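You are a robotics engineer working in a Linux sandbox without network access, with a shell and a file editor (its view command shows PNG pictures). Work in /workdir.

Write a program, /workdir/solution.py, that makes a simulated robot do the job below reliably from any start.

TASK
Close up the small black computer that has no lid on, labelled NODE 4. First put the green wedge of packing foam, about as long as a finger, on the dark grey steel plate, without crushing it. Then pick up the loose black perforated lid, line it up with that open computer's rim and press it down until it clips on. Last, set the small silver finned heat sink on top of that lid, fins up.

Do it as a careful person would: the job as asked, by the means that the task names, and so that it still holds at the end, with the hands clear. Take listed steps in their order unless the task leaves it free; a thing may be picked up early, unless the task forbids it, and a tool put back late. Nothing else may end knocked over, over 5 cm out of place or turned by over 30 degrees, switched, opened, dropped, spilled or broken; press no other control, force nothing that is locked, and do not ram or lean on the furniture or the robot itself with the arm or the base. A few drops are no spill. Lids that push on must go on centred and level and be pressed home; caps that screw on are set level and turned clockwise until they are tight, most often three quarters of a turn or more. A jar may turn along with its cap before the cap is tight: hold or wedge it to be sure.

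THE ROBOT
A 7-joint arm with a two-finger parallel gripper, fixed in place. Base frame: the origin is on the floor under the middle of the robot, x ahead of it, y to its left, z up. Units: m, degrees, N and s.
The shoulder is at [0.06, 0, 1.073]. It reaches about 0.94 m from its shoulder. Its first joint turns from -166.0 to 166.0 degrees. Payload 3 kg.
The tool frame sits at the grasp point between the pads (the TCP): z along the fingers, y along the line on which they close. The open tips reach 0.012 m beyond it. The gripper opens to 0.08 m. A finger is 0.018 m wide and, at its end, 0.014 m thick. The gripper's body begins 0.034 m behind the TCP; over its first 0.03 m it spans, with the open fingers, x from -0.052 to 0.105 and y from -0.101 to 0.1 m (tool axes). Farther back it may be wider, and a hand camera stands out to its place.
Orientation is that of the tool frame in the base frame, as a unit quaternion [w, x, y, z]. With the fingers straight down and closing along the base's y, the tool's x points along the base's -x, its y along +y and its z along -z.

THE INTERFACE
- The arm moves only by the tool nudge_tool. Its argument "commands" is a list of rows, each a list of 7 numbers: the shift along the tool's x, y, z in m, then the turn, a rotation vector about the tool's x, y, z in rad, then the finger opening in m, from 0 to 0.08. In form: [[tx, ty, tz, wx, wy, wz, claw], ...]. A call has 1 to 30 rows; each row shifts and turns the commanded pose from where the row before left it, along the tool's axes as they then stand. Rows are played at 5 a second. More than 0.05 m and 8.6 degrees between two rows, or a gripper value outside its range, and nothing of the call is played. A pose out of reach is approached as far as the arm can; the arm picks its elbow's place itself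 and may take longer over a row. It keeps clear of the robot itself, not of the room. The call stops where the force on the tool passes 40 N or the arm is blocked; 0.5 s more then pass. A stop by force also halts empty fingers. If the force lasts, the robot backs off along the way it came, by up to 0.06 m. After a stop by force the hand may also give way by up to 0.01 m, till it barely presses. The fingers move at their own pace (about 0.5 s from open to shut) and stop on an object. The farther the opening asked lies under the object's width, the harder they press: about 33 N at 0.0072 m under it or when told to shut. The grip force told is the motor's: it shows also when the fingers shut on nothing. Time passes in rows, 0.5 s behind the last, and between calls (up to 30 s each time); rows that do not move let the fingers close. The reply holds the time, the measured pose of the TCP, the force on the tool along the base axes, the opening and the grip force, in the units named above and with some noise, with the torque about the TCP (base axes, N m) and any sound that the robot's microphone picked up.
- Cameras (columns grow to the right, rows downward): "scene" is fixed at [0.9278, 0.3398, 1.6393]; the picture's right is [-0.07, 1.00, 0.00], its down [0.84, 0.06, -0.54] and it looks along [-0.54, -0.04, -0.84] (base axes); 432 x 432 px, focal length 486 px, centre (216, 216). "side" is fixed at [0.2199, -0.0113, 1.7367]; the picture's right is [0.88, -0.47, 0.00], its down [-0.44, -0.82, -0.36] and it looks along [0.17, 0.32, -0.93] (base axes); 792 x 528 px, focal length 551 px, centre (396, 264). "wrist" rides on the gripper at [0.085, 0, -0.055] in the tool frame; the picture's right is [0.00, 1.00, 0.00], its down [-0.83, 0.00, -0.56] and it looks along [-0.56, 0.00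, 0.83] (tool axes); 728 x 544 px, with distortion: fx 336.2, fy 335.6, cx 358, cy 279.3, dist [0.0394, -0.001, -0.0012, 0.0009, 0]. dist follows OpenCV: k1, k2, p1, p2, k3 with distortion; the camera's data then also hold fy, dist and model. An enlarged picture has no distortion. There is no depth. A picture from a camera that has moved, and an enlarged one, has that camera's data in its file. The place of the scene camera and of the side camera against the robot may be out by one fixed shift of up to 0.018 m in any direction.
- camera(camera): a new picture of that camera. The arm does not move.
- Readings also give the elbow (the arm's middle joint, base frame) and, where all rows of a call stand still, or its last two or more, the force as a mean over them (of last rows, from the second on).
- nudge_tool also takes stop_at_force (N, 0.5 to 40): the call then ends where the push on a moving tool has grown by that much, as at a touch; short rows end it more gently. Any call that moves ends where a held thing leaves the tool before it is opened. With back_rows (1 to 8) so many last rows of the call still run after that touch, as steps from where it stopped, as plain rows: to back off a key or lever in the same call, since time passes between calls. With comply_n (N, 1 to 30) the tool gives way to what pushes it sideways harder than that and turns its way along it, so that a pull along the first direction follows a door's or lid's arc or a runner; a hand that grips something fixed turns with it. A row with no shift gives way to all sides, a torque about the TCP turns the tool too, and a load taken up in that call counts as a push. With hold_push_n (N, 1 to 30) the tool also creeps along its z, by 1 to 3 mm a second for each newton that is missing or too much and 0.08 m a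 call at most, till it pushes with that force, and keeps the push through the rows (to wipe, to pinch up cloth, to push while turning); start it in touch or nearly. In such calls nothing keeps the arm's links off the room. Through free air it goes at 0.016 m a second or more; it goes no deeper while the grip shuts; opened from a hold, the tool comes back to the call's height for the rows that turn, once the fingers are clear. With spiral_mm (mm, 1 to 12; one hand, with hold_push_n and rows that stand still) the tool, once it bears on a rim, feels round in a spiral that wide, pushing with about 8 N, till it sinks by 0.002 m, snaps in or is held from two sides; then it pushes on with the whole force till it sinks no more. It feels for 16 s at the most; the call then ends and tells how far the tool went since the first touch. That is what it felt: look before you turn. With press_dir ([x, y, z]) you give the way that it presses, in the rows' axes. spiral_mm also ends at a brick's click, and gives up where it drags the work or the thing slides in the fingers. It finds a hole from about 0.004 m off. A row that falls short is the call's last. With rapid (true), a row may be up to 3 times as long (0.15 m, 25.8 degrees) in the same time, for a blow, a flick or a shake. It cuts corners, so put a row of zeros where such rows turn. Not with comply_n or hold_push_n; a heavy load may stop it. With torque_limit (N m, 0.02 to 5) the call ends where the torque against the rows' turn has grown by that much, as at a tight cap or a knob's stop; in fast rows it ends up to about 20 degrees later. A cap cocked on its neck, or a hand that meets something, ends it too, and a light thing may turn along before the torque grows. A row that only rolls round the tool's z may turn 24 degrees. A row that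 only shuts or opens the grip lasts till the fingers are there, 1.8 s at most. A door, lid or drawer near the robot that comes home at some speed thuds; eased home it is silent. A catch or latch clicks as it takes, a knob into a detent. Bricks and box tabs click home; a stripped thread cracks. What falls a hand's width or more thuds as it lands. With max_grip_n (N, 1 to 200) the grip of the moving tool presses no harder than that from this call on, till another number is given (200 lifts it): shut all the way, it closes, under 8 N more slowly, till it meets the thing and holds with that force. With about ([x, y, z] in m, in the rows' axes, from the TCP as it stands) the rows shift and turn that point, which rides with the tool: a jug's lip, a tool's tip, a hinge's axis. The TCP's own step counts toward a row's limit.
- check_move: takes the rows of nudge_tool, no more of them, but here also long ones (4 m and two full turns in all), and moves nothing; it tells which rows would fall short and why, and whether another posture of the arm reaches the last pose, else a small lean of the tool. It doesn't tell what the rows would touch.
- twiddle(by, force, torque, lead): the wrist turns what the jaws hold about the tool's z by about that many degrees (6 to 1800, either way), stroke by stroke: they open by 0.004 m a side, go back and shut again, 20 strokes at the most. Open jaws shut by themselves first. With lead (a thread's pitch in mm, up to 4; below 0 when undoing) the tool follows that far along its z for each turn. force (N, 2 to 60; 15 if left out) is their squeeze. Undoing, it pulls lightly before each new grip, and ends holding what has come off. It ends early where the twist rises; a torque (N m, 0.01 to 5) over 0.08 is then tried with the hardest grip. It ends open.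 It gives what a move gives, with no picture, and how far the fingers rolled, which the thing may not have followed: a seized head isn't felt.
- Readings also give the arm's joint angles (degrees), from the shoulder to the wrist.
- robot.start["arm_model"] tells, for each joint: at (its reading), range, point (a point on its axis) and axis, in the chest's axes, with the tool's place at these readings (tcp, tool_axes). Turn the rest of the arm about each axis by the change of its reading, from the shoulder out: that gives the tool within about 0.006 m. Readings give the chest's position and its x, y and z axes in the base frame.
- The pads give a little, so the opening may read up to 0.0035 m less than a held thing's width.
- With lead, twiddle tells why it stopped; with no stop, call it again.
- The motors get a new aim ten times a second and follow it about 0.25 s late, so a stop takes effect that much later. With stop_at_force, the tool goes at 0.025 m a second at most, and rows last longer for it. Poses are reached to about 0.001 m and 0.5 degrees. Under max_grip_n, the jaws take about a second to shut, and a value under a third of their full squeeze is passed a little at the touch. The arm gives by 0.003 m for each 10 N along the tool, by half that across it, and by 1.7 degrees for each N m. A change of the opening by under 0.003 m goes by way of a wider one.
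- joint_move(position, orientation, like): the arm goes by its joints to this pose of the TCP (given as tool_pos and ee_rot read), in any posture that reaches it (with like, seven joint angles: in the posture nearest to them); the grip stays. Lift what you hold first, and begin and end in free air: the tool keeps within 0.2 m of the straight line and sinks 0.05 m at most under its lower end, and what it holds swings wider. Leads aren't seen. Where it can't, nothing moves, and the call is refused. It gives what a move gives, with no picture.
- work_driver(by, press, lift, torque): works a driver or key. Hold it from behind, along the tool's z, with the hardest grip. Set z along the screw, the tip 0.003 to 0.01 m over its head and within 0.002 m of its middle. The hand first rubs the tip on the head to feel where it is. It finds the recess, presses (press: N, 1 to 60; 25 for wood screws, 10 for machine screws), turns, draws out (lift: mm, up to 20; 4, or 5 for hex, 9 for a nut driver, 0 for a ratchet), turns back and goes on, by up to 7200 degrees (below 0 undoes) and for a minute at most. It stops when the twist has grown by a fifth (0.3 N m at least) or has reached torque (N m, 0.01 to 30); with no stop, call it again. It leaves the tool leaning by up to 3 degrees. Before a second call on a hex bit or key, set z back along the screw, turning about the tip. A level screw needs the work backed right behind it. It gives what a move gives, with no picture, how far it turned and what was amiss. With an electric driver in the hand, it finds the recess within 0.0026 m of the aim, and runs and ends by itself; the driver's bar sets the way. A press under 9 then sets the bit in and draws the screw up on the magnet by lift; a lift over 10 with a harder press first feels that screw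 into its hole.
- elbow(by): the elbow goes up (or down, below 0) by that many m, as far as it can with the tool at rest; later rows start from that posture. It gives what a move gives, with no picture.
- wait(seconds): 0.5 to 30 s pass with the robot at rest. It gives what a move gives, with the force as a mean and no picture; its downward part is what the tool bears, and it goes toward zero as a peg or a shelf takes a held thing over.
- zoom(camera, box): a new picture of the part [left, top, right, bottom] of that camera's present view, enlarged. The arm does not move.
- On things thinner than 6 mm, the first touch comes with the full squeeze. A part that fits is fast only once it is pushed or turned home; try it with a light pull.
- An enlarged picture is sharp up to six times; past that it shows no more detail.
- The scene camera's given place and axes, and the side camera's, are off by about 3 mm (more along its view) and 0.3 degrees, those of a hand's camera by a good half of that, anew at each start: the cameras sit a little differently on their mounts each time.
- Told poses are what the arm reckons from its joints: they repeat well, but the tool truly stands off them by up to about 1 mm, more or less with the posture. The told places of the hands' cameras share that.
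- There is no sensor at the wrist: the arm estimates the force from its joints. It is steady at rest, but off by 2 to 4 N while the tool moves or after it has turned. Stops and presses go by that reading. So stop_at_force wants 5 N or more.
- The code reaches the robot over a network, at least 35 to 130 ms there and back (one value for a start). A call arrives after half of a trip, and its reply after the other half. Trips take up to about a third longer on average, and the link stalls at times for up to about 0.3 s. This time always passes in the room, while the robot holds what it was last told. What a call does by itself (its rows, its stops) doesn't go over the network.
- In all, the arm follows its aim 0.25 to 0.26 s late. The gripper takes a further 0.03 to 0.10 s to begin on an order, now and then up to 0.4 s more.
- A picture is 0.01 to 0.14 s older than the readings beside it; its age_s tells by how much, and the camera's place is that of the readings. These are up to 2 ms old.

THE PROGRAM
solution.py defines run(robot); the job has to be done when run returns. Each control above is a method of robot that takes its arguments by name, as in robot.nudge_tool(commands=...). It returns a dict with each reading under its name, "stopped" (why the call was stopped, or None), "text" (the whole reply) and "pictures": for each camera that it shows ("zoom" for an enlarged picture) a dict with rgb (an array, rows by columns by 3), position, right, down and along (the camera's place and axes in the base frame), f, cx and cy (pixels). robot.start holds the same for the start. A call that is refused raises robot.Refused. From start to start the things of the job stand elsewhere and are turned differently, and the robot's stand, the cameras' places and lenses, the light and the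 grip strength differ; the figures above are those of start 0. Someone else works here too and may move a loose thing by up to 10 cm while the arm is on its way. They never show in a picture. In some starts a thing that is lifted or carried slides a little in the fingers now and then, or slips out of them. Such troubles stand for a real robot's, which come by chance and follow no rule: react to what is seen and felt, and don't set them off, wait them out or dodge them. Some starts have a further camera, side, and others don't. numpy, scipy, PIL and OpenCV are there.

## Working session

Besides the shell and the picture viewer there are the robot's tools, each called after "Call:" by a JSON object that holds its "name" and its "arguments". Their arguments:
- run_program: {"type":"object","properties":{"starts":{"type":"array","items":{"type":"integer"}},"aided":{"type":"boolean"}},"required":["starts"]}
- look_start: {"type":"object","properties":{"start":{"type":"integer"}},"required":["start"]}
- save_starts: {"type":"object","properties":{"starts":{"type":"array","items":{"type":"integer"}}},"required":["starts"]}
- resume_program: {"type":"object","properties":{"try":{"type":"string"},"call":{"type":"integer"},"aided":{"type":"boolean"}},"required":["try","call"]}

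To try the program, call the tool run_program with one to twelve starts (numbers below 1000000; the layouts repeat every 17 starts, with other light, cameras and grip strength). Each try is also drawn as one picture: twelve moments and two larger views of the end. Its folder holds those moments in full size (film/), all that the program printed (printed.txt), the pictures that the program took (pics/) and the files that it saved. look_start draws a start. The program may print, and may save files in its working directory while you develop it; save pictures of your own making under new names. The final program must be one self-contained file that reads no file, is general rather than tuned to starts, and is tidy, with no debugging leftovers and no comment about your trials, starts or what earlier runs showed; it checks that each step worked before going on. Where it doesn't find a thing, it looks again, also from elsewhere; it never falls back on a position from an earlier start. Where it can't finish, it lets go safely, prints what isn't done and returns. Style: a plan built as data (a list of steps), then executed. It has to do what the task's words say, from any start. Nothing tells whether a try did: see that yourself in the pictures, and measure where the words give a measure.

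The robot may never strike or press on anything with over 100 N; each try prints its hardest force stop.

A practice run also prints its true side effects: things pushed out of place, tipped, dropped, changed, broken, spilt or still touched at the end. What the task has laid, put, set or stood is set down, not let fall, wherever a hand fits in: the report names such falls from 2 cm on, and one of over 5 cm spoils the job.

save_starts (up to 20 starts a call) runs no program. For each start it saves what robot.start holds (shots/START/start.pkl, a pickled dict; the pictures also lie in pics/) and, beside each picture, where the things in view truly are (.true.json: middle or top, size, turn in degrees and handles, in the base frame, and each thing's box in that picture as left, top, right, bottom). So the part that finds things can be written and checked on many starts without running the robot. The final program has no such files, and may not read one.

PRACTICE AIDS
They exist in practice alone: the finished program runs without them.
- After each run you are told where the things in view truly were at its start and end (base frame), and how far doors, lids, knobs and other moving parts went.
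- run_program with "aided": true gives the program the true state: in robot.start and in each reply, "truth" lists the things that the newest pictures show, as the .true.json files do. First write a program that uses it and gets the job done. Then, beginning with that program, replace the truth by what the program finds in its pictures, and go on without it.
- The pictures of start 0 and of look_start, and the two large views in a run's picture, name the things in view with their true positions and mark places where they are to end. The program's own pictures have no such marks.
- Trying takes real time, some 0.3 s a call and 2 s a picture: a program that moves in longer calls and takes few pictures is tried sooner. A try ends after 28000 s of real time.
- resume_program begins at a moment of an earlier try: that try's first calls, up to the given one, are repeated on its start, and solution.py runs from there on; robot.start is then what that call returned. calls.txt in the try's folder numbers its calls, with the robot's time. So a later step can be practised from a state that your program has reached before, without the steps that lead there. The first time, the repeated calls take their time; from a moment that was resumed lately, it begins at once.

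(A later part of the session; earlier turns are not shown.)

Call:
{"name": "run_program", "arguments": {"starts": [701,702,703,704,705,706,707,708,709,710,711,712]}}

```text
start 701: the program ran to its end; ended at 180 s after 126 calls; force stops 0; side effects: none; picture: runs/066_start701/film.png
truly, at the start (base frame, m): foam wedge middle [0.534, 0.591, 0.835], turned -46.0 degrees; steel plate middle [0.684, 0.171, 0.782], turned -30.0 degrees; studded computer middle [0.549, 0.596, 0.817], turned 132.0 degrees; heat sink middle [0.254, 0.702, 0.785], turned 111.0 degrees; black computer lid middle [0.375, 0.375, 0.782], turned -45.0 degrees
truly, at the end (base frame, m): foam wedge middle [0.691, 0.173, 0.794], turned -81.0 degrees; steel plate middle [0.684, 0.171, 0.782], turned -30.0 degrees; studded computer middle [0.549, 0.596, 0.817], turned 132.0 degrees; heat sink middle [0.548, 0.595, 0.838], turned -138.0 degrees; black computer lid middle [0.549, 0.596, 0.831], turned -48.0 degrees; router power plug middle [0.469, 0.624, 0.813], turned -47.0 degrees; node 4 power button middle [0.567, 0.548, 0.82], slid to -0.0 (shut 0.0, open 0.001); memory card middle [0.578, 0.565, 0.809], turned -138.0 degrees; router reset button middle [0.51, 0.647, 0.819], slid to -0.0 (shut 0.0, open 0.001); mini router middle [0.484, 0.664, 0.817], turned -47.0 degrees; node 3 power button middle [0.447, 0.685, 0.82], slid to -0.0 (shut 0.0, open 0.001); adapter lead plug middle [0.604, 0.599, 0.813], turned 132.0 degrees; black computer lid middle [0.428, 0.732, 0.831], turned 133.0 degrees; studded computer middle [0.428, 0.732, 0.817], turned 133.0 degrees; adapter lead plug middle [0.567, 0.69, 0.813], turned -47.0 degrees; adapter lead plug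 middle [0.483, 0.737, 0.813], turned 133.0 degrees
truly, parts that move: node 2 cooling fan turns from 0 (shut) to 360 (open) degrees: -0 at the start, -0 to -0 on the way, -0 at the end; node 4 power button slides from 0 (shut) to 1 (open) mm: -0 at the start, -0 to -0 on the way, -0 at the end; router reset button slides from 0 (shut) to 1 (open) mm: -0 at the start, -0 to -0 on the way, -0 at the end; node 3 power button slides from 0 (shut) to 1 (open) mm: -0 at the start, -0 to -0 on the way, -0 at the end
Setback while trying to clip the lid onto the open computer: the fingers lost their hold on the lid
Setback while trying to set the heat sink on the lid, fins up: the fingers lost their hold on the heat sink
Done: the wedge is on the plate, the lid is clipped on and the heat sink stands on it.

start 702: the program ran to its end; ended at 194 s after 190 calls; force stops 1, the hardest at 40 N; side effects: none; picture: runs/066_start702/film.png
truly, at the start (base frame, m): foam wedge middle [0.796, 0.14, 0.835], turned -91.0 degrees; steel plate middle [0.528, -0.33, 0.782], turned 46.0 degrees; studded computer middle [0.81, 0.133, 0.817], turned 87.0 degrees; heat sink middle [0.436, 0.379, 0.785], turned -73.0 degrees; black computer lid middle [0.53, 0.1, 0.782], turned -90.0 degrees
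truly, at the end (base frame, m): foam wedge middle [0.533, -0.322, 0.794], turned -126.0 degrees; steel plate middle [0.528, -0.33, 0.782], turned 46.0 degrees; studded computer middle [0.811, 0.133, 0.817], turned 87.0 degrees; heat sink middle [0.809, 0.129, 0.838], turned -3.0 degrees; black computer lid middle [0.811, 0.133, 0.831], turned -93.0 degrees; router power plug middle [0.773, 0.21, 0.813], turned -92.0 degrees; node 4 power button middle [0.789, 0.086, 0.82], slid to -0.0 (shut 0.0, open 0.001); memory card middle [0.808, 0.091, 0.809], turned 177.0 degrees; router reset button middle [0.819, 0.197, 0.819], slid to -0.0 (shut 0.0, open 0.001); mini router middle [0.811, 0.227, 0.817], turned -92.0 degrees; node 3 power button middle [0.8, 0.268, 0.82], slid to -0.0 (shut 0.0, open 0.001); adapter lead plug middle [0.851, 0.096, 0.813], turned 87.0 degrees; black computer lid middle [0.821, 0.315, 0.831], turned 88.0 degrees; studded computer middle [0.821, 0.315, 0.817], turned 88.0 degrees; adapter lead plug middle [0.889, 0.187, 0.813], turned -92.0 degrees; adapter lead plug middle [0.862, 0.279, 0.813], turned 88.0 degrees
truly, parts that move: node 2 cooling fan turns from 0 (shut) to 360 (open) degrees: -0 at the start, -0 to -0 on the way, -0 at the end; node 4 power button slides from 0 (shut) to 1 (open) mm: -0 at the start, -0 to -0 on the way, -0 at the end; router reset button slides from 0 (shut) to 1 (open) mm: -0 at the start, -0 to -0 on the way, -0 at the end; node 3 power button slides from 0 (shut) to 1 (open) mm: -0 at the start, -0 to -0 on the way, -0 at the end
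Done: the wedge is on the plate, the lid is clipped on and the heat sink stands on it.

start 703: the program ran to its end; ended at 132 s after 88 calls; force stops 0; side effects: none; picture: runs/066_start703/film.png
truly, at the start (base frame, m): foam wedge middle [0.696, 0.34, 0.835], turned -91.0 degrees; steel plate middle [0.335, 0.125, 0.782], turned 120.0 degrees; studded computer middle [0.71, 0.333, 0.817], turned 87.0 degrees; heat sink middle [0.584, 0.537, 0.785], turned -51.0 degrees; black computer lid middle [0.43, 0.3, 0.782], turned -90.0 degrees; router power plug middle [0.672, 0.41, 0.813], turned -92.0 degrees; adapter lead plug middle [0.751, 0.296, 0.813], turned 87.0 degrees; mini router middle [0.711, 0.427, 0.817], turned -92.0 degrees; node 3 power button middle [0.7, 0.468, 0.82], slid to -0.0 (shut 0.0, open 0.001); torn card scrap middle [0.758, 0.096, 0.783], its own corners [[0.752, 0.134, 0.783], [0.721, 0.09, 0.791], [0.769, 0.061, 0.786], [0.798, 0.104, 0.784]], 100% lying open; dark foam shaving middle [0.791, 0.171, 0.781], turned -90.0 degrees; adapter lead plug middle [0.789, 0.386, 0.813], turned -92.0 degrees; clear computer lid middle [0.831, 0.363, 0.828], turned -92.0 degrees; black computer lid middle [0.72, 0.515, 0.831], turned 88.0 degrees; fan-cooled computer middle [0.831, 0.352, 0.817], turned -92.0 degrees; node 2 cooling fan middle [0.832, 0.371, 0.823], turned to -0.0 degrees (shut 0.0, open 360.0)
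truly, at the end (base frame, m): foam wedge middle [0.343, 0.122, 0.794], turned 171.0 degrees; steel plate middle [0.335, 0.125, 0.782], turned 120.0 degrees; studded computer middle [0.708, 0.333, 0.817], turned 86.0 degrees; heat sink middle [0.707, 0.331, 0.838], turned -4.0 degrees; black computer lid middle [0.708, 0.333, 0.831], turned -94.0 degrees; router power plug middle [0.673, 0.41, 0.813], turned -92.0 degrees; node 4 power button middle [0.685, 0.286, 0.82], slid to -0.0 (shut 0.0, open 0.001); memory card middle [0.705, 0.291, 0.809], turned 176.0 degrees; router reset button middle [0.719, 0.397, 0.819], slid to -0.0 (shut 0.0, open 0.001); mini router middle [0.711, 0.427, 0.817], turned -92.0 degrees; node 3 power button middle [0.7, 0.468, 0.82], slid to -0.0 (shut 0.0, open 0.001); adapter lead plug middle [0.748, 0.296, 0.813], turned 86.0 degrees; black computer lid middle [0.721, 0.515, 0.831], turned 88.0 degrees; studded computer middle [0.721, 0.515, 0.817], turned 88.0 degrees; adapter lead plug middle [0.789, 0.387, 0.813], turned -92.0 degrees; adapter lead plug middle [0.762, 0.479, 0.813], turned 88.0 degrees
truly, parts that move: node 3 power button slides from 0 (shut) to 1 (open) mm: -0 at the start, -0 to -0 on the way, -0 at the end; node 2 cooling fan turns from 0 (shut) to 360 (open) degrees: -0 at the start, -0 to -0 on the way, -0 at the end; power strip switch turns from -11 (shut) to 11 (open) degrees: -11 at the start, -11 to -11 on the way, -11 at the end; node 4 power button slides from 0 (shut) to 1 (open) mm: -0 at the start, -0 to -0 on the way, -0 at the end; router reset button slides from 0 (shut) to 1 (open) mm: -0 at the start, -0 to -0 on the way, -0 at the end
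Done: the wedge is on the plate, the lid is clipped on and the heat sink stands on it.

start 704: the program ran to its end; ended at 136 s after 89 calls; force stops 0; side effects: none; picture: runs/066_start704/film.png
truly, at the start (base frame, m): foam wedge middle [0.21, 0.746, 0.835], turned -1.0 degrees; steel plate middle [0.532, 0.355, 0.782], turned 153.0 degrees; studded computer middle [0.217, 0.76, 0.817], turned 177.0 degrees; heat sink middle [0.177, 0.368, 0.785], turned -17.0 degrees; black computer lid middle [0.25, 0.48, 0.782], turned 0.0 degrees
truly, at the end (base frame, m): foam wedge middle [0.528, 0.36, 0.794], turned -36.0 degrees; steel plate middle [0.532, 0.355, 0.782], turned 153.0 degrees; studded computer middle [0.217, 0.762, 0.817], turned 177.0 degrees; heat sink middle [0.219, 0.762, 0.838], turned 88.0 degrees; black computer lid middle [0.217, 0.762, 0.831], turned -2.0 degrees; router power plug middle [0.141, 0.723, 0.813], turned -2.0 degrees; node 4 power button middle [0.264, 0.74, 0.82], slid to -0.0 (shut 0.0, open 0.001); memory card middle [0.259, 0.76, 0.809], turned -93.0 degrees; router reset button middle [0.153, 0.769, 0.819], slid to -0.0 (shut 0.0, open 0.001); mini router middle [0.123, 0.761, 0.817], turned -2.0 degrees; node 3 power button middle [0.082, 0.75, 0.82], slid to -0.0 (shut 0.0, open 0.001); adapter lead plug middle [0.254, 0.802, 0.813], turned 177.0 degrees; black computer lid middle [0.035, 0.771, 0.831], turned 178.0 degrees; studded computer middle [0.035, 0.771, 0.817], turned 178.0 degrees; adapter lead plug middle [0.164, 0.839, 0.813], turned -2.0 degrees; adapter lead plug middle [0.071, 0.812, 0.813], turned 178.0 degrees
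truly, parts that move: node 2 cooling fan turns from 0 (shut) to 360 (open) degrees: -0 at the start, -0 to -0 on the way, -0 at the end; router reset button slides from 0 (shut) to 1 (open) mm: -0 at the start, -0 to -0 on the way, -0 at the end; node 4 power button slides from 0 (shut) to 1 (open) mm: -0 at the start, -0 to -0 on the way, -0 at the end; node 3 power button slides from 0 (shut) to 1 (open) mm: -0 at the start, -0 to -0 on the way, -0 at the end
Done: the wedge is on the plate, the lid is clipped on and the heat sink stands on it.

start 705: the program ran to its end; ended at 135 s after 89 calls; force stops 0; side effects: none; picture: runs/066_start705/film.png
truly, at the start (base frame, m): foam wedge middle [0.39, -0.696, 0.835], turned 179.0 degrees; steel plate middle [0.151, -0.26, 0.782], turned -87.0 degrees; studded computer middle [0.383, -0.71, 0.817], turned -3.0 degrees; heat sink middle [0.289, -0.546, 0.785], turned -177.0 degrees; black computer lid middle [0.35, -0.43, 0.782], turned 180.0 degrees
truly, at the end (base frame, m): foam wedge middle [0.147, -0.265, 0.794], turned 77.0 degrees; steel plate middle [0.151, -0.26, 0.782], turned -87.0 degrees; studded computer middle [0.383, -0.712, 0.817], turned -3.0 degrees; heat sink middle [0.38, -0.712, 0.838], turned -93.0 degrees; black computer lid middle [0.383, -0.712, 0.831], turned 177.0 degrees; router power plug middle [0.459, -0.673, 0.813], turned 178.0 degrees; node 4 power button middle [0.336, -0.691, 0.82], slid to -0.0 (shut 0.0, open 0.001); memory card middle [0.34, -0.71, 0.809], turned 87.0 degrees; router reset button middle [0.447, -0.719, 0.819], slid to -0.0 (shut 0.0, open 0.001); mini router middle [0.477, -0.712, 0.817], turned 178.0 degrees; node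 3 power button middle [0.518, -0.701, 0.82], slid to -0.0 (shut 0.0, open 0.001); foam crumb middle [0.202, -0.588, 0.781], turned 131.0 degrees; adapter lead plug middle [0.346, -0.753, 0.813], turned -3.0 degrees; black computer lid middle [0.565, -0.721, 0.831], turned -2.0 degrees; studded computer middle [0.565, -0.721, 0.817], turned -2.0 degrees; adapter lead plug middle [0.436, -0.789, 0.813], turned 178.0 degrees
truly, parts that move: node 2 cooling fan turns from 0 (shut) to 360 (open) degrees: -0 at the start, -0 to -0 on the way, -0 at the end; router reset button slides from 0 (shut) to 1 (open) mm: -0 at the start, -0 to -0 on the way, -0 at the end; node 3 power button slides from 0 (shut) to 1 (open) mm: -0 at the start, -0 to -0 on the way, -0 at the end; node 4 power button slides from 0 (shut) to 1 (open) mm: -0 at the start, -0 to -0 on the way, -0 at the end
Done: the wedge is on the plate, the lid is clipped on and the heat sink stands on it.

start 706: the program ran to its end; ended at 171 s after 131 calls; force stops 0; side effects: none; picture: runs/066_start706/film.png
truly, at the start (base frame, m): foam wedge middle [0.803, -0.252, 0.835], turned -136.0 degrees; steel plate middle [0.423, -0.208, 0.782], turned -110.0 degrees; studded computer middle [0.808, -0.267, 0.817], turned 42.0 degrees; heat sink middle [0.854, 0.146, 0.785], turned -64.0 degrees; black computer lid middle [0.587, -0.092, 0.782], turned -135.0 degrees
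truly, at the end (base frame, m): foam wedge middle [0.431, -0.21, 0.794], turned -170.0 degrees; steel plate middle [0.423, -0.208, 0.782], turned -110.0 degrees; studded computer middle [0.809, -0.267, 0.817], turned 42.0 degrees; heat sink middle [0.808, -0.268, 0.839], turned -48.0 degrees; black computer lid middle [0.809, -0.267, 0.832], turned -138.0 degrees; router power plug middle [0.836, -0.186, 0.813], turned -137.0 degrees; node 4 power button middle [0.761, -0.285, 0.82], slid to -0.0 (shut 0.0, open 0.001); memory card middle [0.778, -0.295, 0.809], turned 132.0 degrees; router reset button middle [0.859, -0.227, 0.819], slid to -0.0 (shut 0.0, open 0.001); mini router middle [0.876, -0.201, 0.817], turned -137.0 degrees; node 3 power button middle [0.897, -0.164, 0.82], slid to -0.0 (shut 0.0, open 0.001); adapter lead plug middle [0.812, -0.321, 0.813], turned 42.0 degrees; black computer lid middle [0.944, -0.145, 0.831], turned 43.0 degrees; studded computer middle [0.944, -0.145, 0.817], turned 43.0 degrees; adapter lead plug middle [0.902, -0.284, 0.813], turned -137.0 degrees; adapter lead plug middle [0.949, -0.2, 0.813], turned 43.0 degrees
truly, parts that move: node 2 cooling fan turns from 0 (shut) to 360 (open) degrees: -0 at the start, -0 to -0 on the way, -0 at the end; node 3 power button slides from 0 (shut) to 1 (open) mm: -0 at the start, -0 to -0 on the way, -0 at the end; node 4 power button slides from 0 (shut) to 1 (open) mm: -0 at the start, -0 to -0 on the way, -0 at the end; router reset button slides from 0 (shut) to 1 (open) mm: -0 at the start, -0 to -0 on the way, -0 at the end
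Setback while trying to put the foam wedge on the steel plate: the fingers lost their hold on the foam wedge
Done: the wedge is on the plate, the lid is clipped on and the heat sink stands on it.

start 707: the program ran to its end; ended at 126 s after 87 calls; force stops 0; side effects: none; picture: runs/066_start707/film.png
truly, at the start (base frame, m): foam wedge middle [0.696, 0.29, 0.835], turned -91.0 degrees; steel plate middle [0.424, -0.003, 0.782], turned 10.0 degrees; studded computer middle [0.71, 0.283, 0.817], turned 87.0 degrees; heat sink middle [0.394, 0.618, 0.785], turned 154.0 degrees; black computer lid middle [0.43, 0.25, 0.782], turned -90.0 degrees; torn card scrap middle [0.758, 0.046, 0.783], its own corners [[0.752, 0.084, 0.783], [0.721, 0.04, 0.791], [0.769, 0.011, 0.786], [0.798, 0.054, 0.784]], 100% lying open
truly, at the end (base frame, m): steel plate middle [0.424, -0.003, 0.782], turned 10.0 degrees; studded computer middle [0.711, 0.283, 0.817], turned 87.0 degrees; heat sink middle [0.711, 0.283, 0.838], turned 177.0 degrees; black computer lid middle [0.711, 0.283, 0.83], turned -93.0 degrees; router power plug middle [0.673, 0.36, 0.813], turned -92.0 degrees; node 4 power button middle [0.69, 0.237, 0.82], slid to -0.0 (shut 0.0, open 0.001); memory card middle [0.709, 0.241, 0.809], turned 177.0 degrees; router reset button middle [0.718, 0.347, 0.819], slid to -0.0 (shut 0.0, open 0.001); mini router middle [0.711, 0.377, 0.817], turned -92.0 degrees; node 3 power button middle [0.7, 0.418, 0.82], slid to -0.0 (shut 0.0, open 0.001); adapter lead plug middle [0.752, 0.247, 0.813], turned 87.0 degrees; black computer lid middle [0.721, 0.465, 0.831], turned 88.0 degrees; studded computer middle [0.721, 0.465, 0.817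], turned 88.0 degrees; adapter lead plug middle [0.789, 0.337, 0.813], turned -92.0 degrees; adapter lead plug middle [0.762, 0.429, 0.813], turned 88.0 degrees; clear computer lid middle [0.831, 0.313, 0.828], turned -92.0 degrees
truly, parts that move: node 4 power button slides from 0 (shut) to 1 (open) mm: -0 at the start, -0 to -0 on the way, -0 at the end; node 3 power button slides from 0 (shut) to 1 (open) mm: -0 at the start, -0 to -0 on the way, -0 at the end; node 2 cooling fan turns from 0 (shut) to 360 (open) degrees: -0 at the start, -0 to -0 on the way, -0 at the end; router reset button slides from 0 (shut) to 1 (open) mm: -0 at the start, -0 to -0 on the way, -0 at the end
Done: the wedge is on the plate, the lid is clipped on and the heat sink stands on it.

start 708: the program ran to its end; ended at 131 s after 90 calls; force stops 0; side effects: none; picture: runs/066_start708/film.png
truly, at the start (base frame, m): foam wedge middle [0.39, -0.696, 0.835], turned 179.0 degrees; steel plate middle [-0.004, -0.581, 0.782], turned -158.0 degrees; studded computer middle [0.383, -0.71, 0.817], turned -3.0 degrees; heat sink middle [0.282, -0.487, 0.785], turned 47.0 degrees; black computer lid middle [0.35, -0.43, 0.782], turned 180.0 degrees
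truly, at the end (base frame, m): foam wedge middle [0.001, -0.59, 0.794], turned 144.0 degrees; steel plate middle [-0.004, -0.581, 0.782], turned -158.0 degrees; studded computer middle [0.383, -0.708, 0.817], turned -2.0 degrees; heat sink middle [0.38, -0.709, 0.838], turned 88.0 degrees; black computer lid middle [0.383, -0.708, 0.831], turned 178.0 degrees; router power plug middle [0.459, -0.673, 0.813], turned 178.0 degrees; node 4 power button middle [0.336, -0.688, 0.82], slid to -0.0 (shut 0.0, open 0.001); memory card middle [0.341, -0.707, 0.809], turned 88.0 degrees; router reset button middle [0.447, -0.719, 0.819], slid to -0.0 (shut 0.0, open 0.001); mini router middle [0.477, -0.712, 0.817], turned 178.0 degrees; node 3 power button middle [0.518, -0.7, 0.82], slid to -0.0 (shut 0.0, open 0.001); adapter lead plug middle [0.347, -0.749, 0.813], turned -2.0 degrees; foam crumb middle [0.202, -0.588, 0.781], turned 131.0 degrees; black computer lid middle [0.565, -0.721, 0.831], turned -2.0 degrees; studded computer middle [0.565, -0.721, 0.817], turned -2.0 degrees; adapter lead plug middle [0.436, -0.789, 0.813], turned 178.0 degrees
truly, parts that move: node 4 power button slides from 0 (shut) to 1 (open) mm: -0 at the start, -0 to -0 on the way, -0 at the end; node 2 cooling fan turns from 0 (shut) to 360 (open) degrees: -0 at the start, -0 to -0 on the way, -0 at the end; router reset button slides from 0 (shut) to 1 (open) mm: -0 at the start, -0 to -0 on the way, -0 at the end; node 3 power button slides from 0 (shut) to 1 (open) mm: -0 at the start, -0 to -0 on the way, -0 at the end; test key slides from 0 (shut) to 2 (open) mm: -0 at the start, -0 to -0 on the way, -0 at the end
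Done: the wedge is on the plate, the lid is clipped on and the heat sink stands on it.

start 709: the program ran to its end; ended at 342 s after 206 calls; force stops 0; side effects: none; picture: runs/066_start709/film.png
truly, at the start (base frame, m): foam wedge middle [0.31, 0.746, 0.835], turned -1.0 degrees; steel plate middle [0.51, 0.39, 0.782], turned 23.0 degrees; studded computer middle [0.317, 0.76, 0.817], turned 177.0 degrees; heat sink middle [0.18, 0.483, 0.785], turned -61.0 degrees; black computer lid middle [0.35, 0.48, 0.782], turned 0.0 degrees; black computer lid middle [0.135, 0.77, 0.831], turned 178.0 degrees; router power plug middle [0.24, 0.722, 0.813], turned -2.0 degrees; studded computer middle [0.135, 0.77, 0.817], turned 178.0 degrees; mini router middle [0.223, 0.761, 0.817], turned -2.0 degrees; router power lead middle [-0.022, 0.735, 0.796]; adapter lead plug middle [0.171, 0.812, 0.813], turned 178.0 degrees; small video plug middle [0.08, 0.842, 0.813], turned -3.0 degrees; short lead power plug middle [0.066, 0.845, 0.813], turned -3.0 degrees; clear computer lid middle [0.09, 0.887, 0.828], turned -3.0 degrees; adapter lead plug middle [0.264, 0.838, 0.813], turned -2.0 degrees; node 1 cooling fan middle [0.082, 0.888, 0.823], turned to -0.0 degrees (shut 0.0, open 360.0)
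truly, at the end (base frame, m): foam wedge middle [0.512, 0.395, 0.794], turned -36.0 degrees; steel plate middle [0.51, 0.39, 0.782], turned 23.0 degrees; studded computer middle [0.317, 0.759, 0.817], turned 178.0 degrees; heat sink middle [0.316, 0.76, 0.838], turned -92.0 degrees; black computer lid middle [0.317, 0.759, 0.831], turned -2.0 degrees; router power plug middle [0.241, 0.723, 0.813], turned -2.0 degrees; node 4 power button middle [0.364, 0.739, 0.82], slid to -0.0 (shut 0.0, open 0.001); memory card middle [0.359, 0.758, 0.809], turned -92.0 degrees; router reset button middle [0.254, 0.769, 0.819], slid to -0.0 (shut 0.0, open 0.001); mini router middle [0.223, 0.762, 0.817], turned -2.0 degrees; node 3 power button middle [0.183, 0.75, 0.82], slid to -0.0 (shut 0.0, open 0.001); adapter lead plug middle [0.352, 0.801, 0.813], turned 178.0 degrees; black computer lid middle [0.135, 0.771, 0.831], turned 178.0 degrees; studded computer middle [0.135, 0.771, 0.817], turned 178.0 degrees; adapter lead plug middle [0.264, 0.839, 0.813], turned -2.0 degrees; adapter lead plug middle [0.171, 0.812, 0.813], turned 178.0 degrees
truly, parts that move: node 1 cooling fan turns from 0 (shut) to 360 (open) degrees: -0 at the start, -0 to -0 on the way, -0 at the end; node 2 cooling fan turns from 0 (shut) to 360 (open) degrees: -0 at the start, -0 to -0 on the way, -0 at the end; node 4 power button slides from 0 (shut) to 1 (open) mm: -0 at the start, -0 to -0 on the way, -0 at the end; router reset button slides from 0 (shut) to 1 (open) mm: -0 at the start, -0 to -0 on the way, -0 at the end; node 3 power button slides from 0 (shut) to 1 (open) mm: -0 at the start, -0 to -0 on the way, -0 at the end
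Setback while trying to clip the lid onto the open computer: the fingers lost their hold on the lid
Setback while trying to clip the lid onto the open computer: the fingers lost their hold on the lid
Setback while trying to clip the lid onto the open computer: the lid lay where the fingers could not get round it
Setback while trying to clip the lid onto the open computer: the lid lay where the fingers could not get round it
Setback while trying to clip the lid onto the open computer: the fingers lost their hold on the lid
Setback while trying to clip the lid onto the open computer: the lid lay where the fingers could not get round it
Setback while trying to set the heat sink on the lid, fins up: the fingers lost their hold on the heat sink
Done: the wedge is on the plate, the lid is clipped on and the heat sink stands on it.

start 710: the program ran to its end; ended at 136 s after 91 calls; force stops 0; side effects: none; picture: runs/066_start710/film.png
truly, at the start (base frame, m): foam wedge middle [0.746, 0.34, 0.835], turned -91.0 degrees; steel plate middle [0.36, 0.045, 0.782], turned 139.0 degrees; studded computer middle [0.76, 0.333, 0.817], turned 87.0 degrees; heat sink middle [0.493, 0.588, 0.785], turned 90.0 degrees; black computer lid middle [0.48, 0.3, 0.782], turned -90.0 degrees
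truly, at the end (base frame, m): foam wedge middle [0.365, 0.04, 0.794], turned 155.0 degrees; steel plate middle [0.36, 0.045, 0.782], turned 139.0 degrees; studded computer middle [0.761, 0.333, 0.817], turned 87.0 degrees; heat sink middle [0.76, 0.332, 0.838], turned -3.0 degrees; black computer lid middle [0.761, 0.333, 0.831], turned -93.0 degrees; router power plug middle [0.723, 0.41, 0.813], turned -92.0 degrees; node 4 power button middle [0.739, 0.286, 0.82], slid to -0.0 (shut 0.0, open 0.001); memory card middle [0.759, 0.291, 0.809], turned 177.0 degrees; router reset button middle [0.768, 0.397, 0.819], slid to -0.0 (shut 0.0, open 0.001); mini router middle [0.761, 0.427, 0.817], turned -92.0 degrees; node 3 power button middle [0.75, 0.468, 0.82], slid to -0.0 (shut 0.0, open 0.001); adapter lead plug middle [0.801, 0.297, 0.813], turned 87.0 degrees; black computer lid middle [0.771, 0.515, 0.831], turned 88.0 degrees; studded computer middle [0.771, 0.515, 0.817], turned 88.0 degrees; adapter lead plug middle [0.839, 0.387, 0.813], turned -92.0 degrees; adapter lead plug middle [0.812, 0.479, 0.813], turned 88.0 degrees
truly, parts that move: node 2 cooling fan turns from 0 (shut) to 360 (open) degrees: -0 at the start, -0 to -0 on the way, -0 at the end; node 4 power button slides from 0 (shut) to 1 (open) mm: -0 at the start, -0 to -0 on the way, -0 at the end; router reset button slides from 0 (shut) to 1 (open) mm: -0 at the start, -0 to -0 on the way, -0 at the end; node 3 power button slides from 0 (shut) to 1 (open) mm: -0 at the start, -0 to -0 on the way, -0 at the end; node 1 cooling fan turns from 0 (shut) to 360 (open) degrees: -0 at the start, -0 to -0 on the way, -0 at the end
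Done: the wedge is on the plate, the lid is clipped on and the heat sink stands on it.

start 711: the program ran to its end; ended at 127 s after 87 calls; force stops 0; side effects: none; picture: runs/066_start711/film.png
truly, at the start (base frame, m): foam wedge middle [0.696, 0.34, 0.835], turned -91.0 degrees; steel plate middle [0.49, 0.022, 0.782], turned -90.0 degrees; studded computer middle [0.71, 0.333, 0.817], turned 87.0 degrees; heat sink middle [0.426, 0.208, 0.785], turned 4.0 degrees; black computer lid middle [0.43, 0.3, 0.782], turned -90.0 degrees; torn card scrap middle [0.758, 0.096, 0.783], its own corners [[0.752, 0.134, 0.783], [0.721, 0.09, 0.791], [0.769, 0.061, 0.786], [0.798, 0.104, 0.784]], 100% lying open; adapter lead plug middle [0.751, 0.296, 0.813], turned 87.0 degrees; router power plug middle [0.672, 0.41, 0.813], turned -92.0 degrees; dark foam shaving middle [0.791, 0.171, 0.781], turned -90.0 degrees
truly, at the end (base frame, m): foam wedge middle [0.495, 0.029, 0.794], turned -125.0 degrees; steel plate middle [0.49, 0.022, 0.782], turned -90.0 degrees; studded computer middle [0.712, 0.334, 0.817], turned 87.0 degrees; heat sink middle [0.711, 0.332, 0.838], turned -2.0 degrees; black computer lid middle [0.712, 0.334, 0.831], turned -93.0 degrees; router power plug middle [0.673, 0.41, 0.813], turned -92.0 degrees; node 4 power button middle [0.69, 0.287, 0.82], slid to -0.0 (shut 0.0, open 0.001); memory card middle [0.71, 0.292, 0.809], turned 177.0 degrees; router reset button middle [0.719, 0.397, 0.819], slid to -0.0 (shut 0.0, open 0.001); mini router middle [0.711, 0.427, 0.817], turned -92.0 degrees; node 3 power button middle [0.7, 0.468, 0.82], slid to -0.0 (shut 0.0, open 0.001); foam crumb middle [0.588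, 0.152, 0.781], turned -139.0 degrees; adapter lead plug middle [0.752, 0.297, 0.813], turned 87.0 degrees; black computer lid middle [0.721, 0.515, 0.831], turned 88.0 degrees; studded computer middle [0.721, 0.515, 0.817], turned 88.0 degrees; adapter lead plug middle [0.789, 0.387, 0.813], turned -92.0 degrees
truly, parts that move: node 4 power button slides from 0 (shut) to 1 (open) mm: -0 at the start, -0 to -0 on the way, -0 at the end; router reset button slides from 0 (shut) to 1 (open) mm: -0 at the start, -0 to -0 on the way, -0 at the end; node 3 power button slides from 0 (shut) to 1 (open) mm: -0 at the start, -0 to -0 on the way, -0 at the end; node 2 cooling fan turns from 0 (shut) to 360 (open) degrees: -0 at the start, -0 to -0 on the way, -0 at the end
Done: the wedge is on the plate, the lid is clipped on and the heat sink stands on it.

start 712: the program ran to its end; ended at 274 s after 198 calls; force stops 0; side effects: none; picture: runs/066_start712/film.png
truly, at the start (base frame, m): foam wedge middle [0.696, 0.34, 0.835], turned -91.0 degrees; steel plate middle [0.466, -0.007, 0.782], turned -159.0 degrees; studded computer middle [0.71, 0.333, 0.817], turned 87.0 degrees; heat sink middle [0.578, 0.379, 0.785], turned -94.0 degrees; black computer lid middle [0.43, 0.3, 0.782], turned -90.0 degrees; router power plug middle [0.672, 0.41, 0.813], turned -92.0 degrees
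truly, at the end (base frame, m): foam wedge middle [0.475, -0.01, 0.794], turned -125.0 degrees; steel plate middle [0.466, -0.007, 0.782], turned -159.0 degrees; studded computer middle [0.711, 0.332, 0.817], turned 87.0 degrees; heat sink middle [0.711, 0.33, 0.838], turned -2.0 degrees; black computer lid middle [0.711, 0.332, 0.831], turned -93.0 degrees; router power plug middle [0.673, 0.41, 0.813], turned -92.0 degrees; node 4 power button middle [0.69, 0.285, 0.82], slid to -0.0 (shut 0.0, open 0.001); memory card middle [0.709, 0.29, 0.809], turned 177.0 degrees; router reset button middle [0.718, 0.397, 0.819], slid to -0.0 (shut 0.0, open 0.001); mini router middle [0.711, 0.427, 0.817], turned -92.0 degrees; node 3 power button middle [0.7, 0.468, 0.82], slid to -0.0 (shut 0.0, open 0.001); adapter lead plug middle [0.752, 0.296, 0.813], turned 87.0 degrees; black computer lid middle [0.721, 0.515, 0.831], turned 88.0 degrees; studded computer middle [0.721, 0.515, 0.817], turned 88.0 degrees; adapter lead plug middle [0.789, 0.386, 0.813], turned -92.0 degrees; adapter lead plug middle [0.762, 0.479, 0.813], turned 88.0 degrees
truly, parts that move: node 2 cooling fan turns from 0 (shut) to 360 (open) degrees: -0 at the start, -0 to -0 on the way, -0 at the end; node 4 power button slides from 0 (shut) to 1 (open) mm: -0 at the start, -0 to -0 on the way, -0 at the end; router reset button slides from 0 (shut) to 1 (open) mm: -0 at the start, -0 to -0 on the way, -0 at the end; node 3 power button slides from 0 (shut) to 1 (open) mm: -0 at the start, -0 to -0 on the way, -0 at the end; power strip switch turns from -11 (shut) to 11 (open) degrees: -11 at the start, -11 to -11 on the way, -11 at the end
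Setback while trying to clip the lid onto the open computer: the fingers lost their hold on the lid
Setback while trying to clip the lid onto the open computer: the lid lay where the fingers could not get round it
Setback while trying to clip the lid onto the open computer: the lid lay where the fingers could not get round it
Done: the wedge is on the plate, the lid is clipped on and the heat sink stands on it.
```

View /workdir/runs/066_start706/film.png

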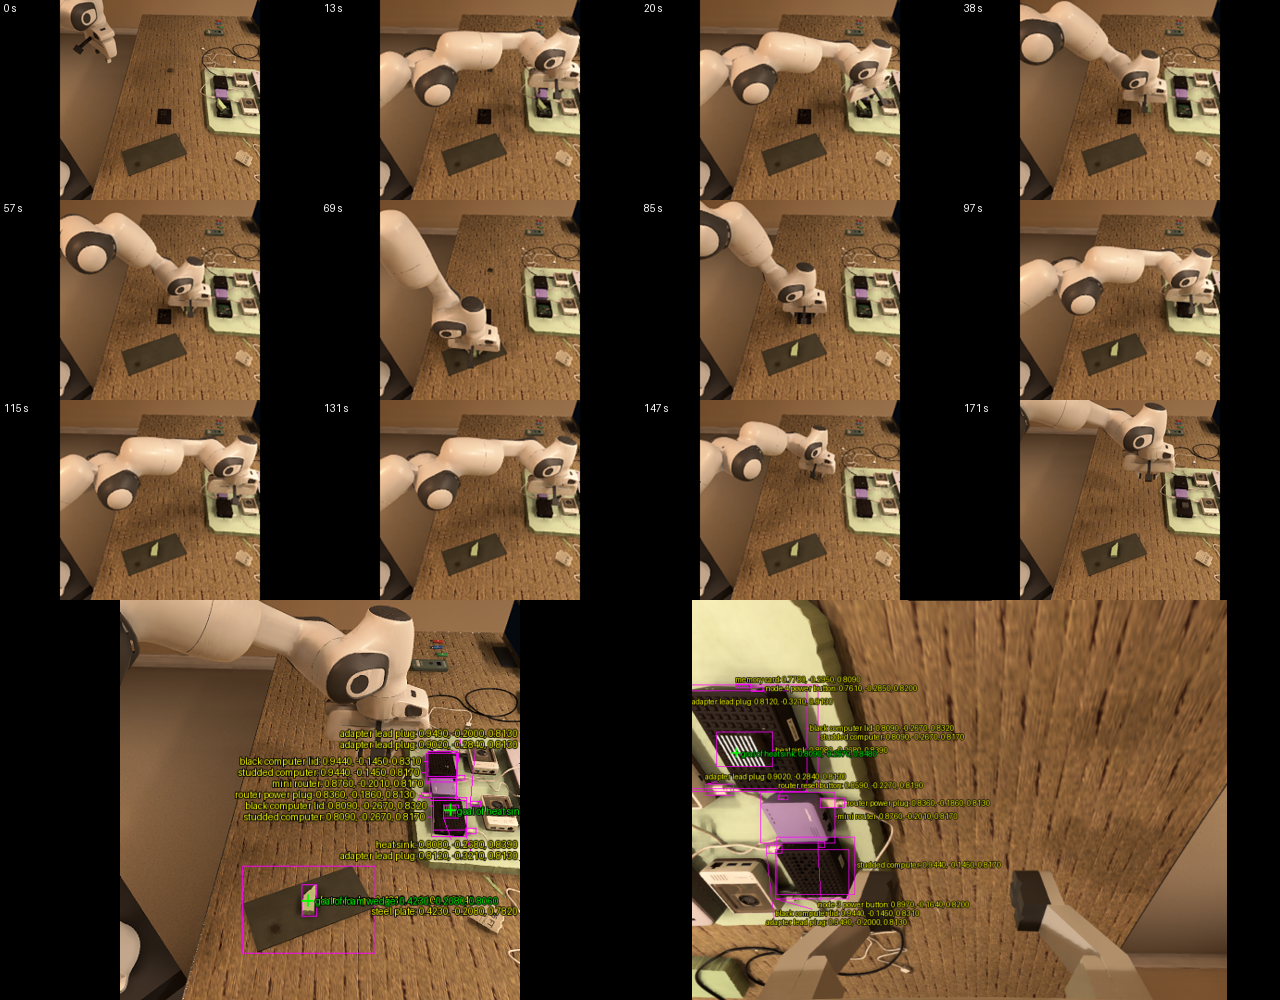

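```bash
cd /workdir && ls runs/066_start706 runs/066_start706/film runs/066_start706/pics | head -120; cat runs/066_start706/calls.txt | cut -c1-220 | tail -75
```

```text
runs/066_start706:
calls.txt
film
film.png
pics
printed.txt
solution.py

runs/066_start706/film:
00_0s.png
01_13s.png
02_20s.png
03_38s.png
04_57s.png
05_69s.png
06_85s.png
07_97s.png
08_115s.png
09_131s.png
10_147s.png
11_171s.png

runs/066_start706/pics:
000_scene.json
000_scene.png
000_side.json
000_side.png
000_wrist.json
000_wrist.png
002_wrist.json
002_wrist.png
005_wrist.json
005_wrist.png
006_scene.json
006_scene.png
008_wrist.json
008_wrist.png
011_wrist.json
011_wrist.png
013_wrist.json
013_wrist.png
014_scene.json
014_scene.png
016_wrist.json
016_wrist.png
018_wrist.json
018_wrist.png
037_wrist.json
037_wrist.png
040_wrist.json
040_wrist.png
053_wrist.json
053_wrist.png
060_wrist.json
060_wrist.png
061_scene.json
061_scene.png
062_side.json
062_side.png
064_wrist.json
064_wrist.png
067_wrist.json
067_wrist.png
075_wrist.json
075_wrist.png
079_wrist.json
079_wrist.png
080_wrist.json
080_wrist.png
100_wrist.json
100_wrist.png
101_scene.json
101_scene.png
102_zoom.json
102_zoom.png
103_zoom.json
103_zoom.png
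104_zoom.json
104_zoom.png
105_zoom.json
105_zoom.png
106_zoom.json
106_zoom.png
107_zoom.json
107_zoom.png
108_zoom.json
108_zoom.png
109_zoom.json
109_zoom.png
110_zoom.json
110_zoom.png
111_zoom.json
111_zoom.png
112_zoom.json
112_zoom.png
114_zoom.json
114_zoom.png
115_zoom.json
115_zoom.png
116_zoom.json
116_zoom.png
117_zoom.json
117_zoom.png
118_zoom.json
118_zoom.png
119_zoom.json
119_zoom.png
120_zoom.json
120_zoom.png
121_zoom.json
121_zoom.png
122_zoom.json
122_zoom.png
123_zoom.json
123_zoom.png
125_zoom.json
125_zoom.png
126_zoom.json
126_zoom.png
127_zoom.json
57 82.7 s nudge_tool
58 85.3 s nudge_tool
59 86.8 s nudge_tool
60 87.9 s nudge_tool
61 89.5 s nudge_tool
62 89.5 s camera
63 91.1 s nudge_tool
64 93.3 s nudge_tool
65 93.3 s camera
66 93.4 s camera
67 94.5 s nudge_tool
68 96.9 s nudge_tool
69 98.6 s nudge_tool
70 100.4 s nudge_tool
71 101.3 s nudge_tool
72 102.5 s nudge_tool
73 103.5 s nudge_tool
74 104.8 s nudge_tool
75 106.2 s nudge_tool
76 109.3 s nudge_tool
77 111.0 s nudge_tool
78 112.8 s nudge_tool
79 114.1 s nudge_tool
80 115.5 s nudge_tool
81 116.5 s nudge_tool
82 116.5 s camera
83 116.9 s camera
84 117.3 s zoom
85 117.9 s zoom
86 118.5 s zoom
87 119.1 s zoom
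88 119.7 s zoom
89 120.4 s zoom
90 121.0 s zoom
91 121.7 s zoom
92 122.3 s zoom
93 123.0 s zoom
94 123.7 s zoom
95 124.4 s zoom
96 125.1 s zoom
97 125.8 s zoom
98 126.5 s zoom
99 127.1 s zoom
100 127.7 s zoom
101 128.4 s zoom
102 129.2 s zoom
103 130.0 s zoom
104 130.6 s zoom
105 131.3 s zoom
106 131.8 s zoom
107 132.4 s zoom
108 133.2 s camera
109 133.6 s zoom
110 138.0 s nudge_tool
111 138.0 s camera
112 139.8 s nudge_tool
113 139.9 s camera
114 142.0 s nudge_tool
115 142.0 s camera
116 143.7 s nudge_tool
117 144.8 s nudge_tool
118 146.8 s nudge_tool
119 150.1 s nudge_tool
120 151.6 s nudge_tool
121 152.7 s nudge_tool
122 154.3 s nudge_tool
123 156.8 s nudge_tool
124 159.0 s nudge_tool
125 159.0 s camera
126 160.3 s nudge_tool
127 163.8 s nudge_tool
128 164.9 s nudge_tool
129 166.5 s nudge_tool
130 166.5 s camera
131 170.6 s nudge_tool
```

```bash
cd /workdir && cat src/z_dev.py && cat dev/res.py && cat dev/probe_head.py && cat dev/seat.py
```

```text
# ======================= DEV HARNESS (not part of the final program) =======================
import json as _json, time as _time, traceback as _tb, functools as _ft
np.set_printoptions(precision=4, suppress=True, linewidth=220)
_LOG = open("log.txt", "w"); _PICS = []; _S = {}; _J = {}
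def _log(*x): print(*x, file=_LOG, flush=True)
def _fmt(x):
    if isinstance(x, Pose): return "Pose(%s yaw %.1f tilt %.1f)" % (x.p, x.yaw, x.tilt)
    if isinstance(x, Thing): return x.name
    if isinstance(x, (tuple, list)): return "[" + ", ".join(_fmt(y) for y in x[:4]) + "]"
    if isinstance(x, (float, np.floating)): return "%.4f" % x
    if isinstance(x, (View, Job, Arm, Prism)) or callable(x): return "."
    return str(x)
_N = {'W': 'foam wedge', 'L': 'black computer lid', 'C': 'studded computer', 'H': 'heat sink', 'P': 'steel plate'}
def _truth(r):
    ch = []
    for k in 'WCLHP':
        c = [t for t in r.get('truth') or [] if t['name'] == _N[k]]
        if k == 'L' and c: c = [t for t in c if not (abs(t['centre'][2] - 0.831) < 0.002 and 0.15 < np.linalg.norm(np.array(t['centre'][:2]) - _S['C'][:2]) < 0.22)]
        if k == 'C' and c: c = [t for t in c if np.linalg.norm(np.array(t['centre'][:2]) - _S.get('C', _S['W'])[:2]) < 0.13]
        if not c: continue
        t = c[0]; v = np.array([*t['centre'], t['yaw'], t['tilt']])
        if k not in _S or np.abs(v - _S[k]).max() > 1e-4: ch.append(f"{k}={v.tolist()}")
        _S[k] = v
    return ch
class _Robot:
    def __init__(s, r): s.r = r; s.start = dict(r.start); s.Refused = r.Refused; s.n = 0; _log('start', *_truth(r.start))
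    def __getattr__(s, name):
        def f(**k):
            r = getattr(s.r, name)(**k); s.n += 1
            if name in ('camera', 'zoom'):
                ch = _truth(r); a = _J['job'].arm
                _log('  #%d' % s.n, name, k, *ch)
                _PICS.append(dict(n=s.n, tag=[f.name for f in _tb.extract_stack() if f.name in Job.__dict__], p=a.pose.p.tolist(), R=a.pose.R.tolist(), w=a.width, lens=a.lens_shift.tolist(), cast=float(a.cast), hold=a.holding and a.holding.name, case=_J['job'].case and [x.tolist() for x in _J['job'].case], S={k: v.tolist() for k, v in _S.items()}))
                _json.dump(_PICS, open('pics.json', 'w'))
            else:
                o = {a: b for a, b in k.items() if a != 'commands'}
                _log('  #%d' % s.n, r['clock'], name[:5], len(k.get('commands', [])), o or '', r['tool_pos'], 'F', r['wrist_force'], 'w', r['width'], r['gripper_force'], 'q', [round(x) for x in r['joint angles']], (r['stopped'] or '')[-45:], r.get('heard') or '', 'OOR' if 'out of reach' in r['text'] else '', *_truth(r))
                _J['clock'] = r['clock']
            return r
        return f
def _wrap(fn, name):
    @_ft.wraps(fn)
    def g(*a, **k):
        t = _time.process_time(); _J['d'] = _J.get('d', 0) + (name in ('spot', 'spot_sink'))
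        try: r = fn(*a, **k)
        finally: _J['d'] -= name in ('spot', 'spot_sink')
        if not _J['d']: _log(name, *[x.name for x in a if isinstance(x, Thing)], '->', _fmt(r), 't%.1f' % (_time.process_time() - t))
        return r
    return g
for _n in ('search', 'spot', 'refine', 'spot_sink', 'surface_height'): globals()[_n] = _wrap(globals()[_n], _n)
_init = Job.__init__
def _i(s, r): _init(s, r); _J['job'] = s
Job.__init__ = _i
def _act(fn):
    def g(job):
        _log('==', fn.__name__)
        try: fn(job)
        except Exception as e: _log('!!', repr(e)); raise
    return g
PLAN = [s._replace(fetch=s.fetch and _act(s.fetch), actions=[_act(a) for a in s.actions]) for s in PLAN]
Job.recover = _act(Job.recover)
for _n in ('measure_wedge', 'measure_lid', 'measure_sink', 'measure_fallen_lid'): setattr(Job, _n, _wrap(getattr(Job, _n), _n))
_run = run
def run(robot):
    r = _Robot(robot); _J['robot'] = r
    if 'dev_setup' in globals(): dev_setup(r)
    _run(r)
    j = _J['job']; a = j.arm
    import pickle; pickle.dump(dict(bench=j.bench, case=j.case and tuple(j.case), mat=j.mat and j.mat.outline, middle=j.middle), open('job.pkl', 'wb'))
    print('clock', _J['clock'], 'calls', r.n, 'bench %.4f' % j.bench, 'lens', a.lens_shift * 1000)
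    b = a.bearing(a.pose.p)
    a.line(Pose(a.around(b, 0.45, 1.1), turn((b + 120) * UP) @ turn((0, -30, 0)) @ np.diag([-1., 1, -1])), 0.04); robot.camera(camera='wrist')
"""python3 dev/res.py RUN call first_step [extra.py...] : build solution.py for resume_program"""
import sys,json,pickle,subprocess,glob,numpy as np
run,call,step=sys.argv[1],int(sys.argv[2]),int(sys.argv[3]); d='/workdir/runs/'+run
J=pickle.load(open(d+'/job.pkl','rb')); P=[p for p in json.load(open(d+'/pics.json')) if p['n']<=call][-1]
side=bool(glob.glob(d+'/pics/*side.png'))
open('/tmp/res.py','w').write(f'''
def dev_setup(r):
    r.start["arm_model"]={{"point":[[0.06,0,0]]}}
    r.start["pictures"]={{c: r.r.camera(camera=c)["pictures"][c] for c in {['scene','wrist']+['side']*side}}}
_i0=Job.__init__
def _i1(s,r):
    _i0(s,r); s.bench={J['bench']}; s.case=Pose(np.array({J['case'][0].tolist()}),np.array({J['case'][1].tolist()})); s.middle=np.array({J['middle'].tolist()})
    s.mat=Mat.__new__(Mat); s.mat.outline=np.array({J['mat'].tolist()}); s.arm.lens_shift=np.array({P['lens']}); s.arm.cast={P['cast']}
    _P={P['S'].get('P')}
    if _P: s.last_seen[PLATE.name]=Pose(np.array(_P[:3]),turn(_P[3]*UP))
    s.arm.opening=min(s.arm.width,0.08)
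    _w=s.front()[:2]; s.mat.outline=cv2.convexHull(np.float32(s.mat.outline-np.outer(np.maximum((s.mat.outline-s.case.p[:2])@_w-0.076,0),_w)))[:,0]
    if 'dev_job' in globals(): dev_job(s)
Job.__init__=_i1
_S.update({{k:np.array(v) for k,v in {P['S']}.items()}})
PLAN=PLAN[{step}:]
''')
subprocess.run(['/workdir/build.sh','/tmp/res.py']+sys.argv[4:])
import numpy as np
from scipy.spatial.transform import Rotation
def show(tag,r):
    T=[(t['name'][:5],t['centre'],t['yaw'],t['tilt']) for t in r['truth'] if t['name'] in('black computer lid','studded computer') and np.hypot(*(np.array(t['centre'][:2])-r['tool_pos'][:2]))<0.1]
    print(tag,r['tool_pos'],r['wrist_force'],r['ft_torque'],r['width'],r.get('heard'),(r.get('stopped') or '')[:30],T)

def away(robot):
    robot.nudge_tool(commands=[[0,0,0,0,0,0,0.08]]*3+[[0,0,-0.04,0,0,0,0.08]]*5+[[0,-0.02,0,0,0,0,0.08]]*6+[[0,0,0,0,0.145,0,0.08]]*14); robot.camera(camera='wrist')
Z=[0,0,0,0,0,0,0.0]
import glob,re,sys,numpy as np
R=[]
for f in sorted(sum([glob.glob('runs/%s/log.txt'%a) for a in sys.argv[1:]],[])):
    L=open(f).read().split('\n'); sec=''
    z=lambda x:eval(re.search(r'(\[[-0-9., ]+\]) F',x).group(1))[2]*1000-800
    h=lambda x:'S' if ' snap' in x else 'P' if ' pop' in x else ''
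    for i,l in enumerate(L):
        if l.startswith('=='): sec=l
        if sec=='== seat_lid' and "'hold_push_n': 24" in l:
            top=[k for k in range(i+1,min(i+12,len(L))) if "'hold_push_n': 24" in L[k]]
            R.append((z(L[i-1]),'%.1f%s>%.1f%s>%.1f%s'%(z(L[i-1]),h(L[i-1]),z(l),h(l),z(L[i+1]),h(L[i+1]))+(' top %.1f%s>%.1f'%(z(L[top[0]-1]),h(L[top[0]-1])+h(L[top[0]]).lower(),z(L[top[0]+1])) if top and '!!' not in ''.join(L[i:top[0]]) else '')))
print(*[r[1] for r in sorted(R)],sep=' | ')
```

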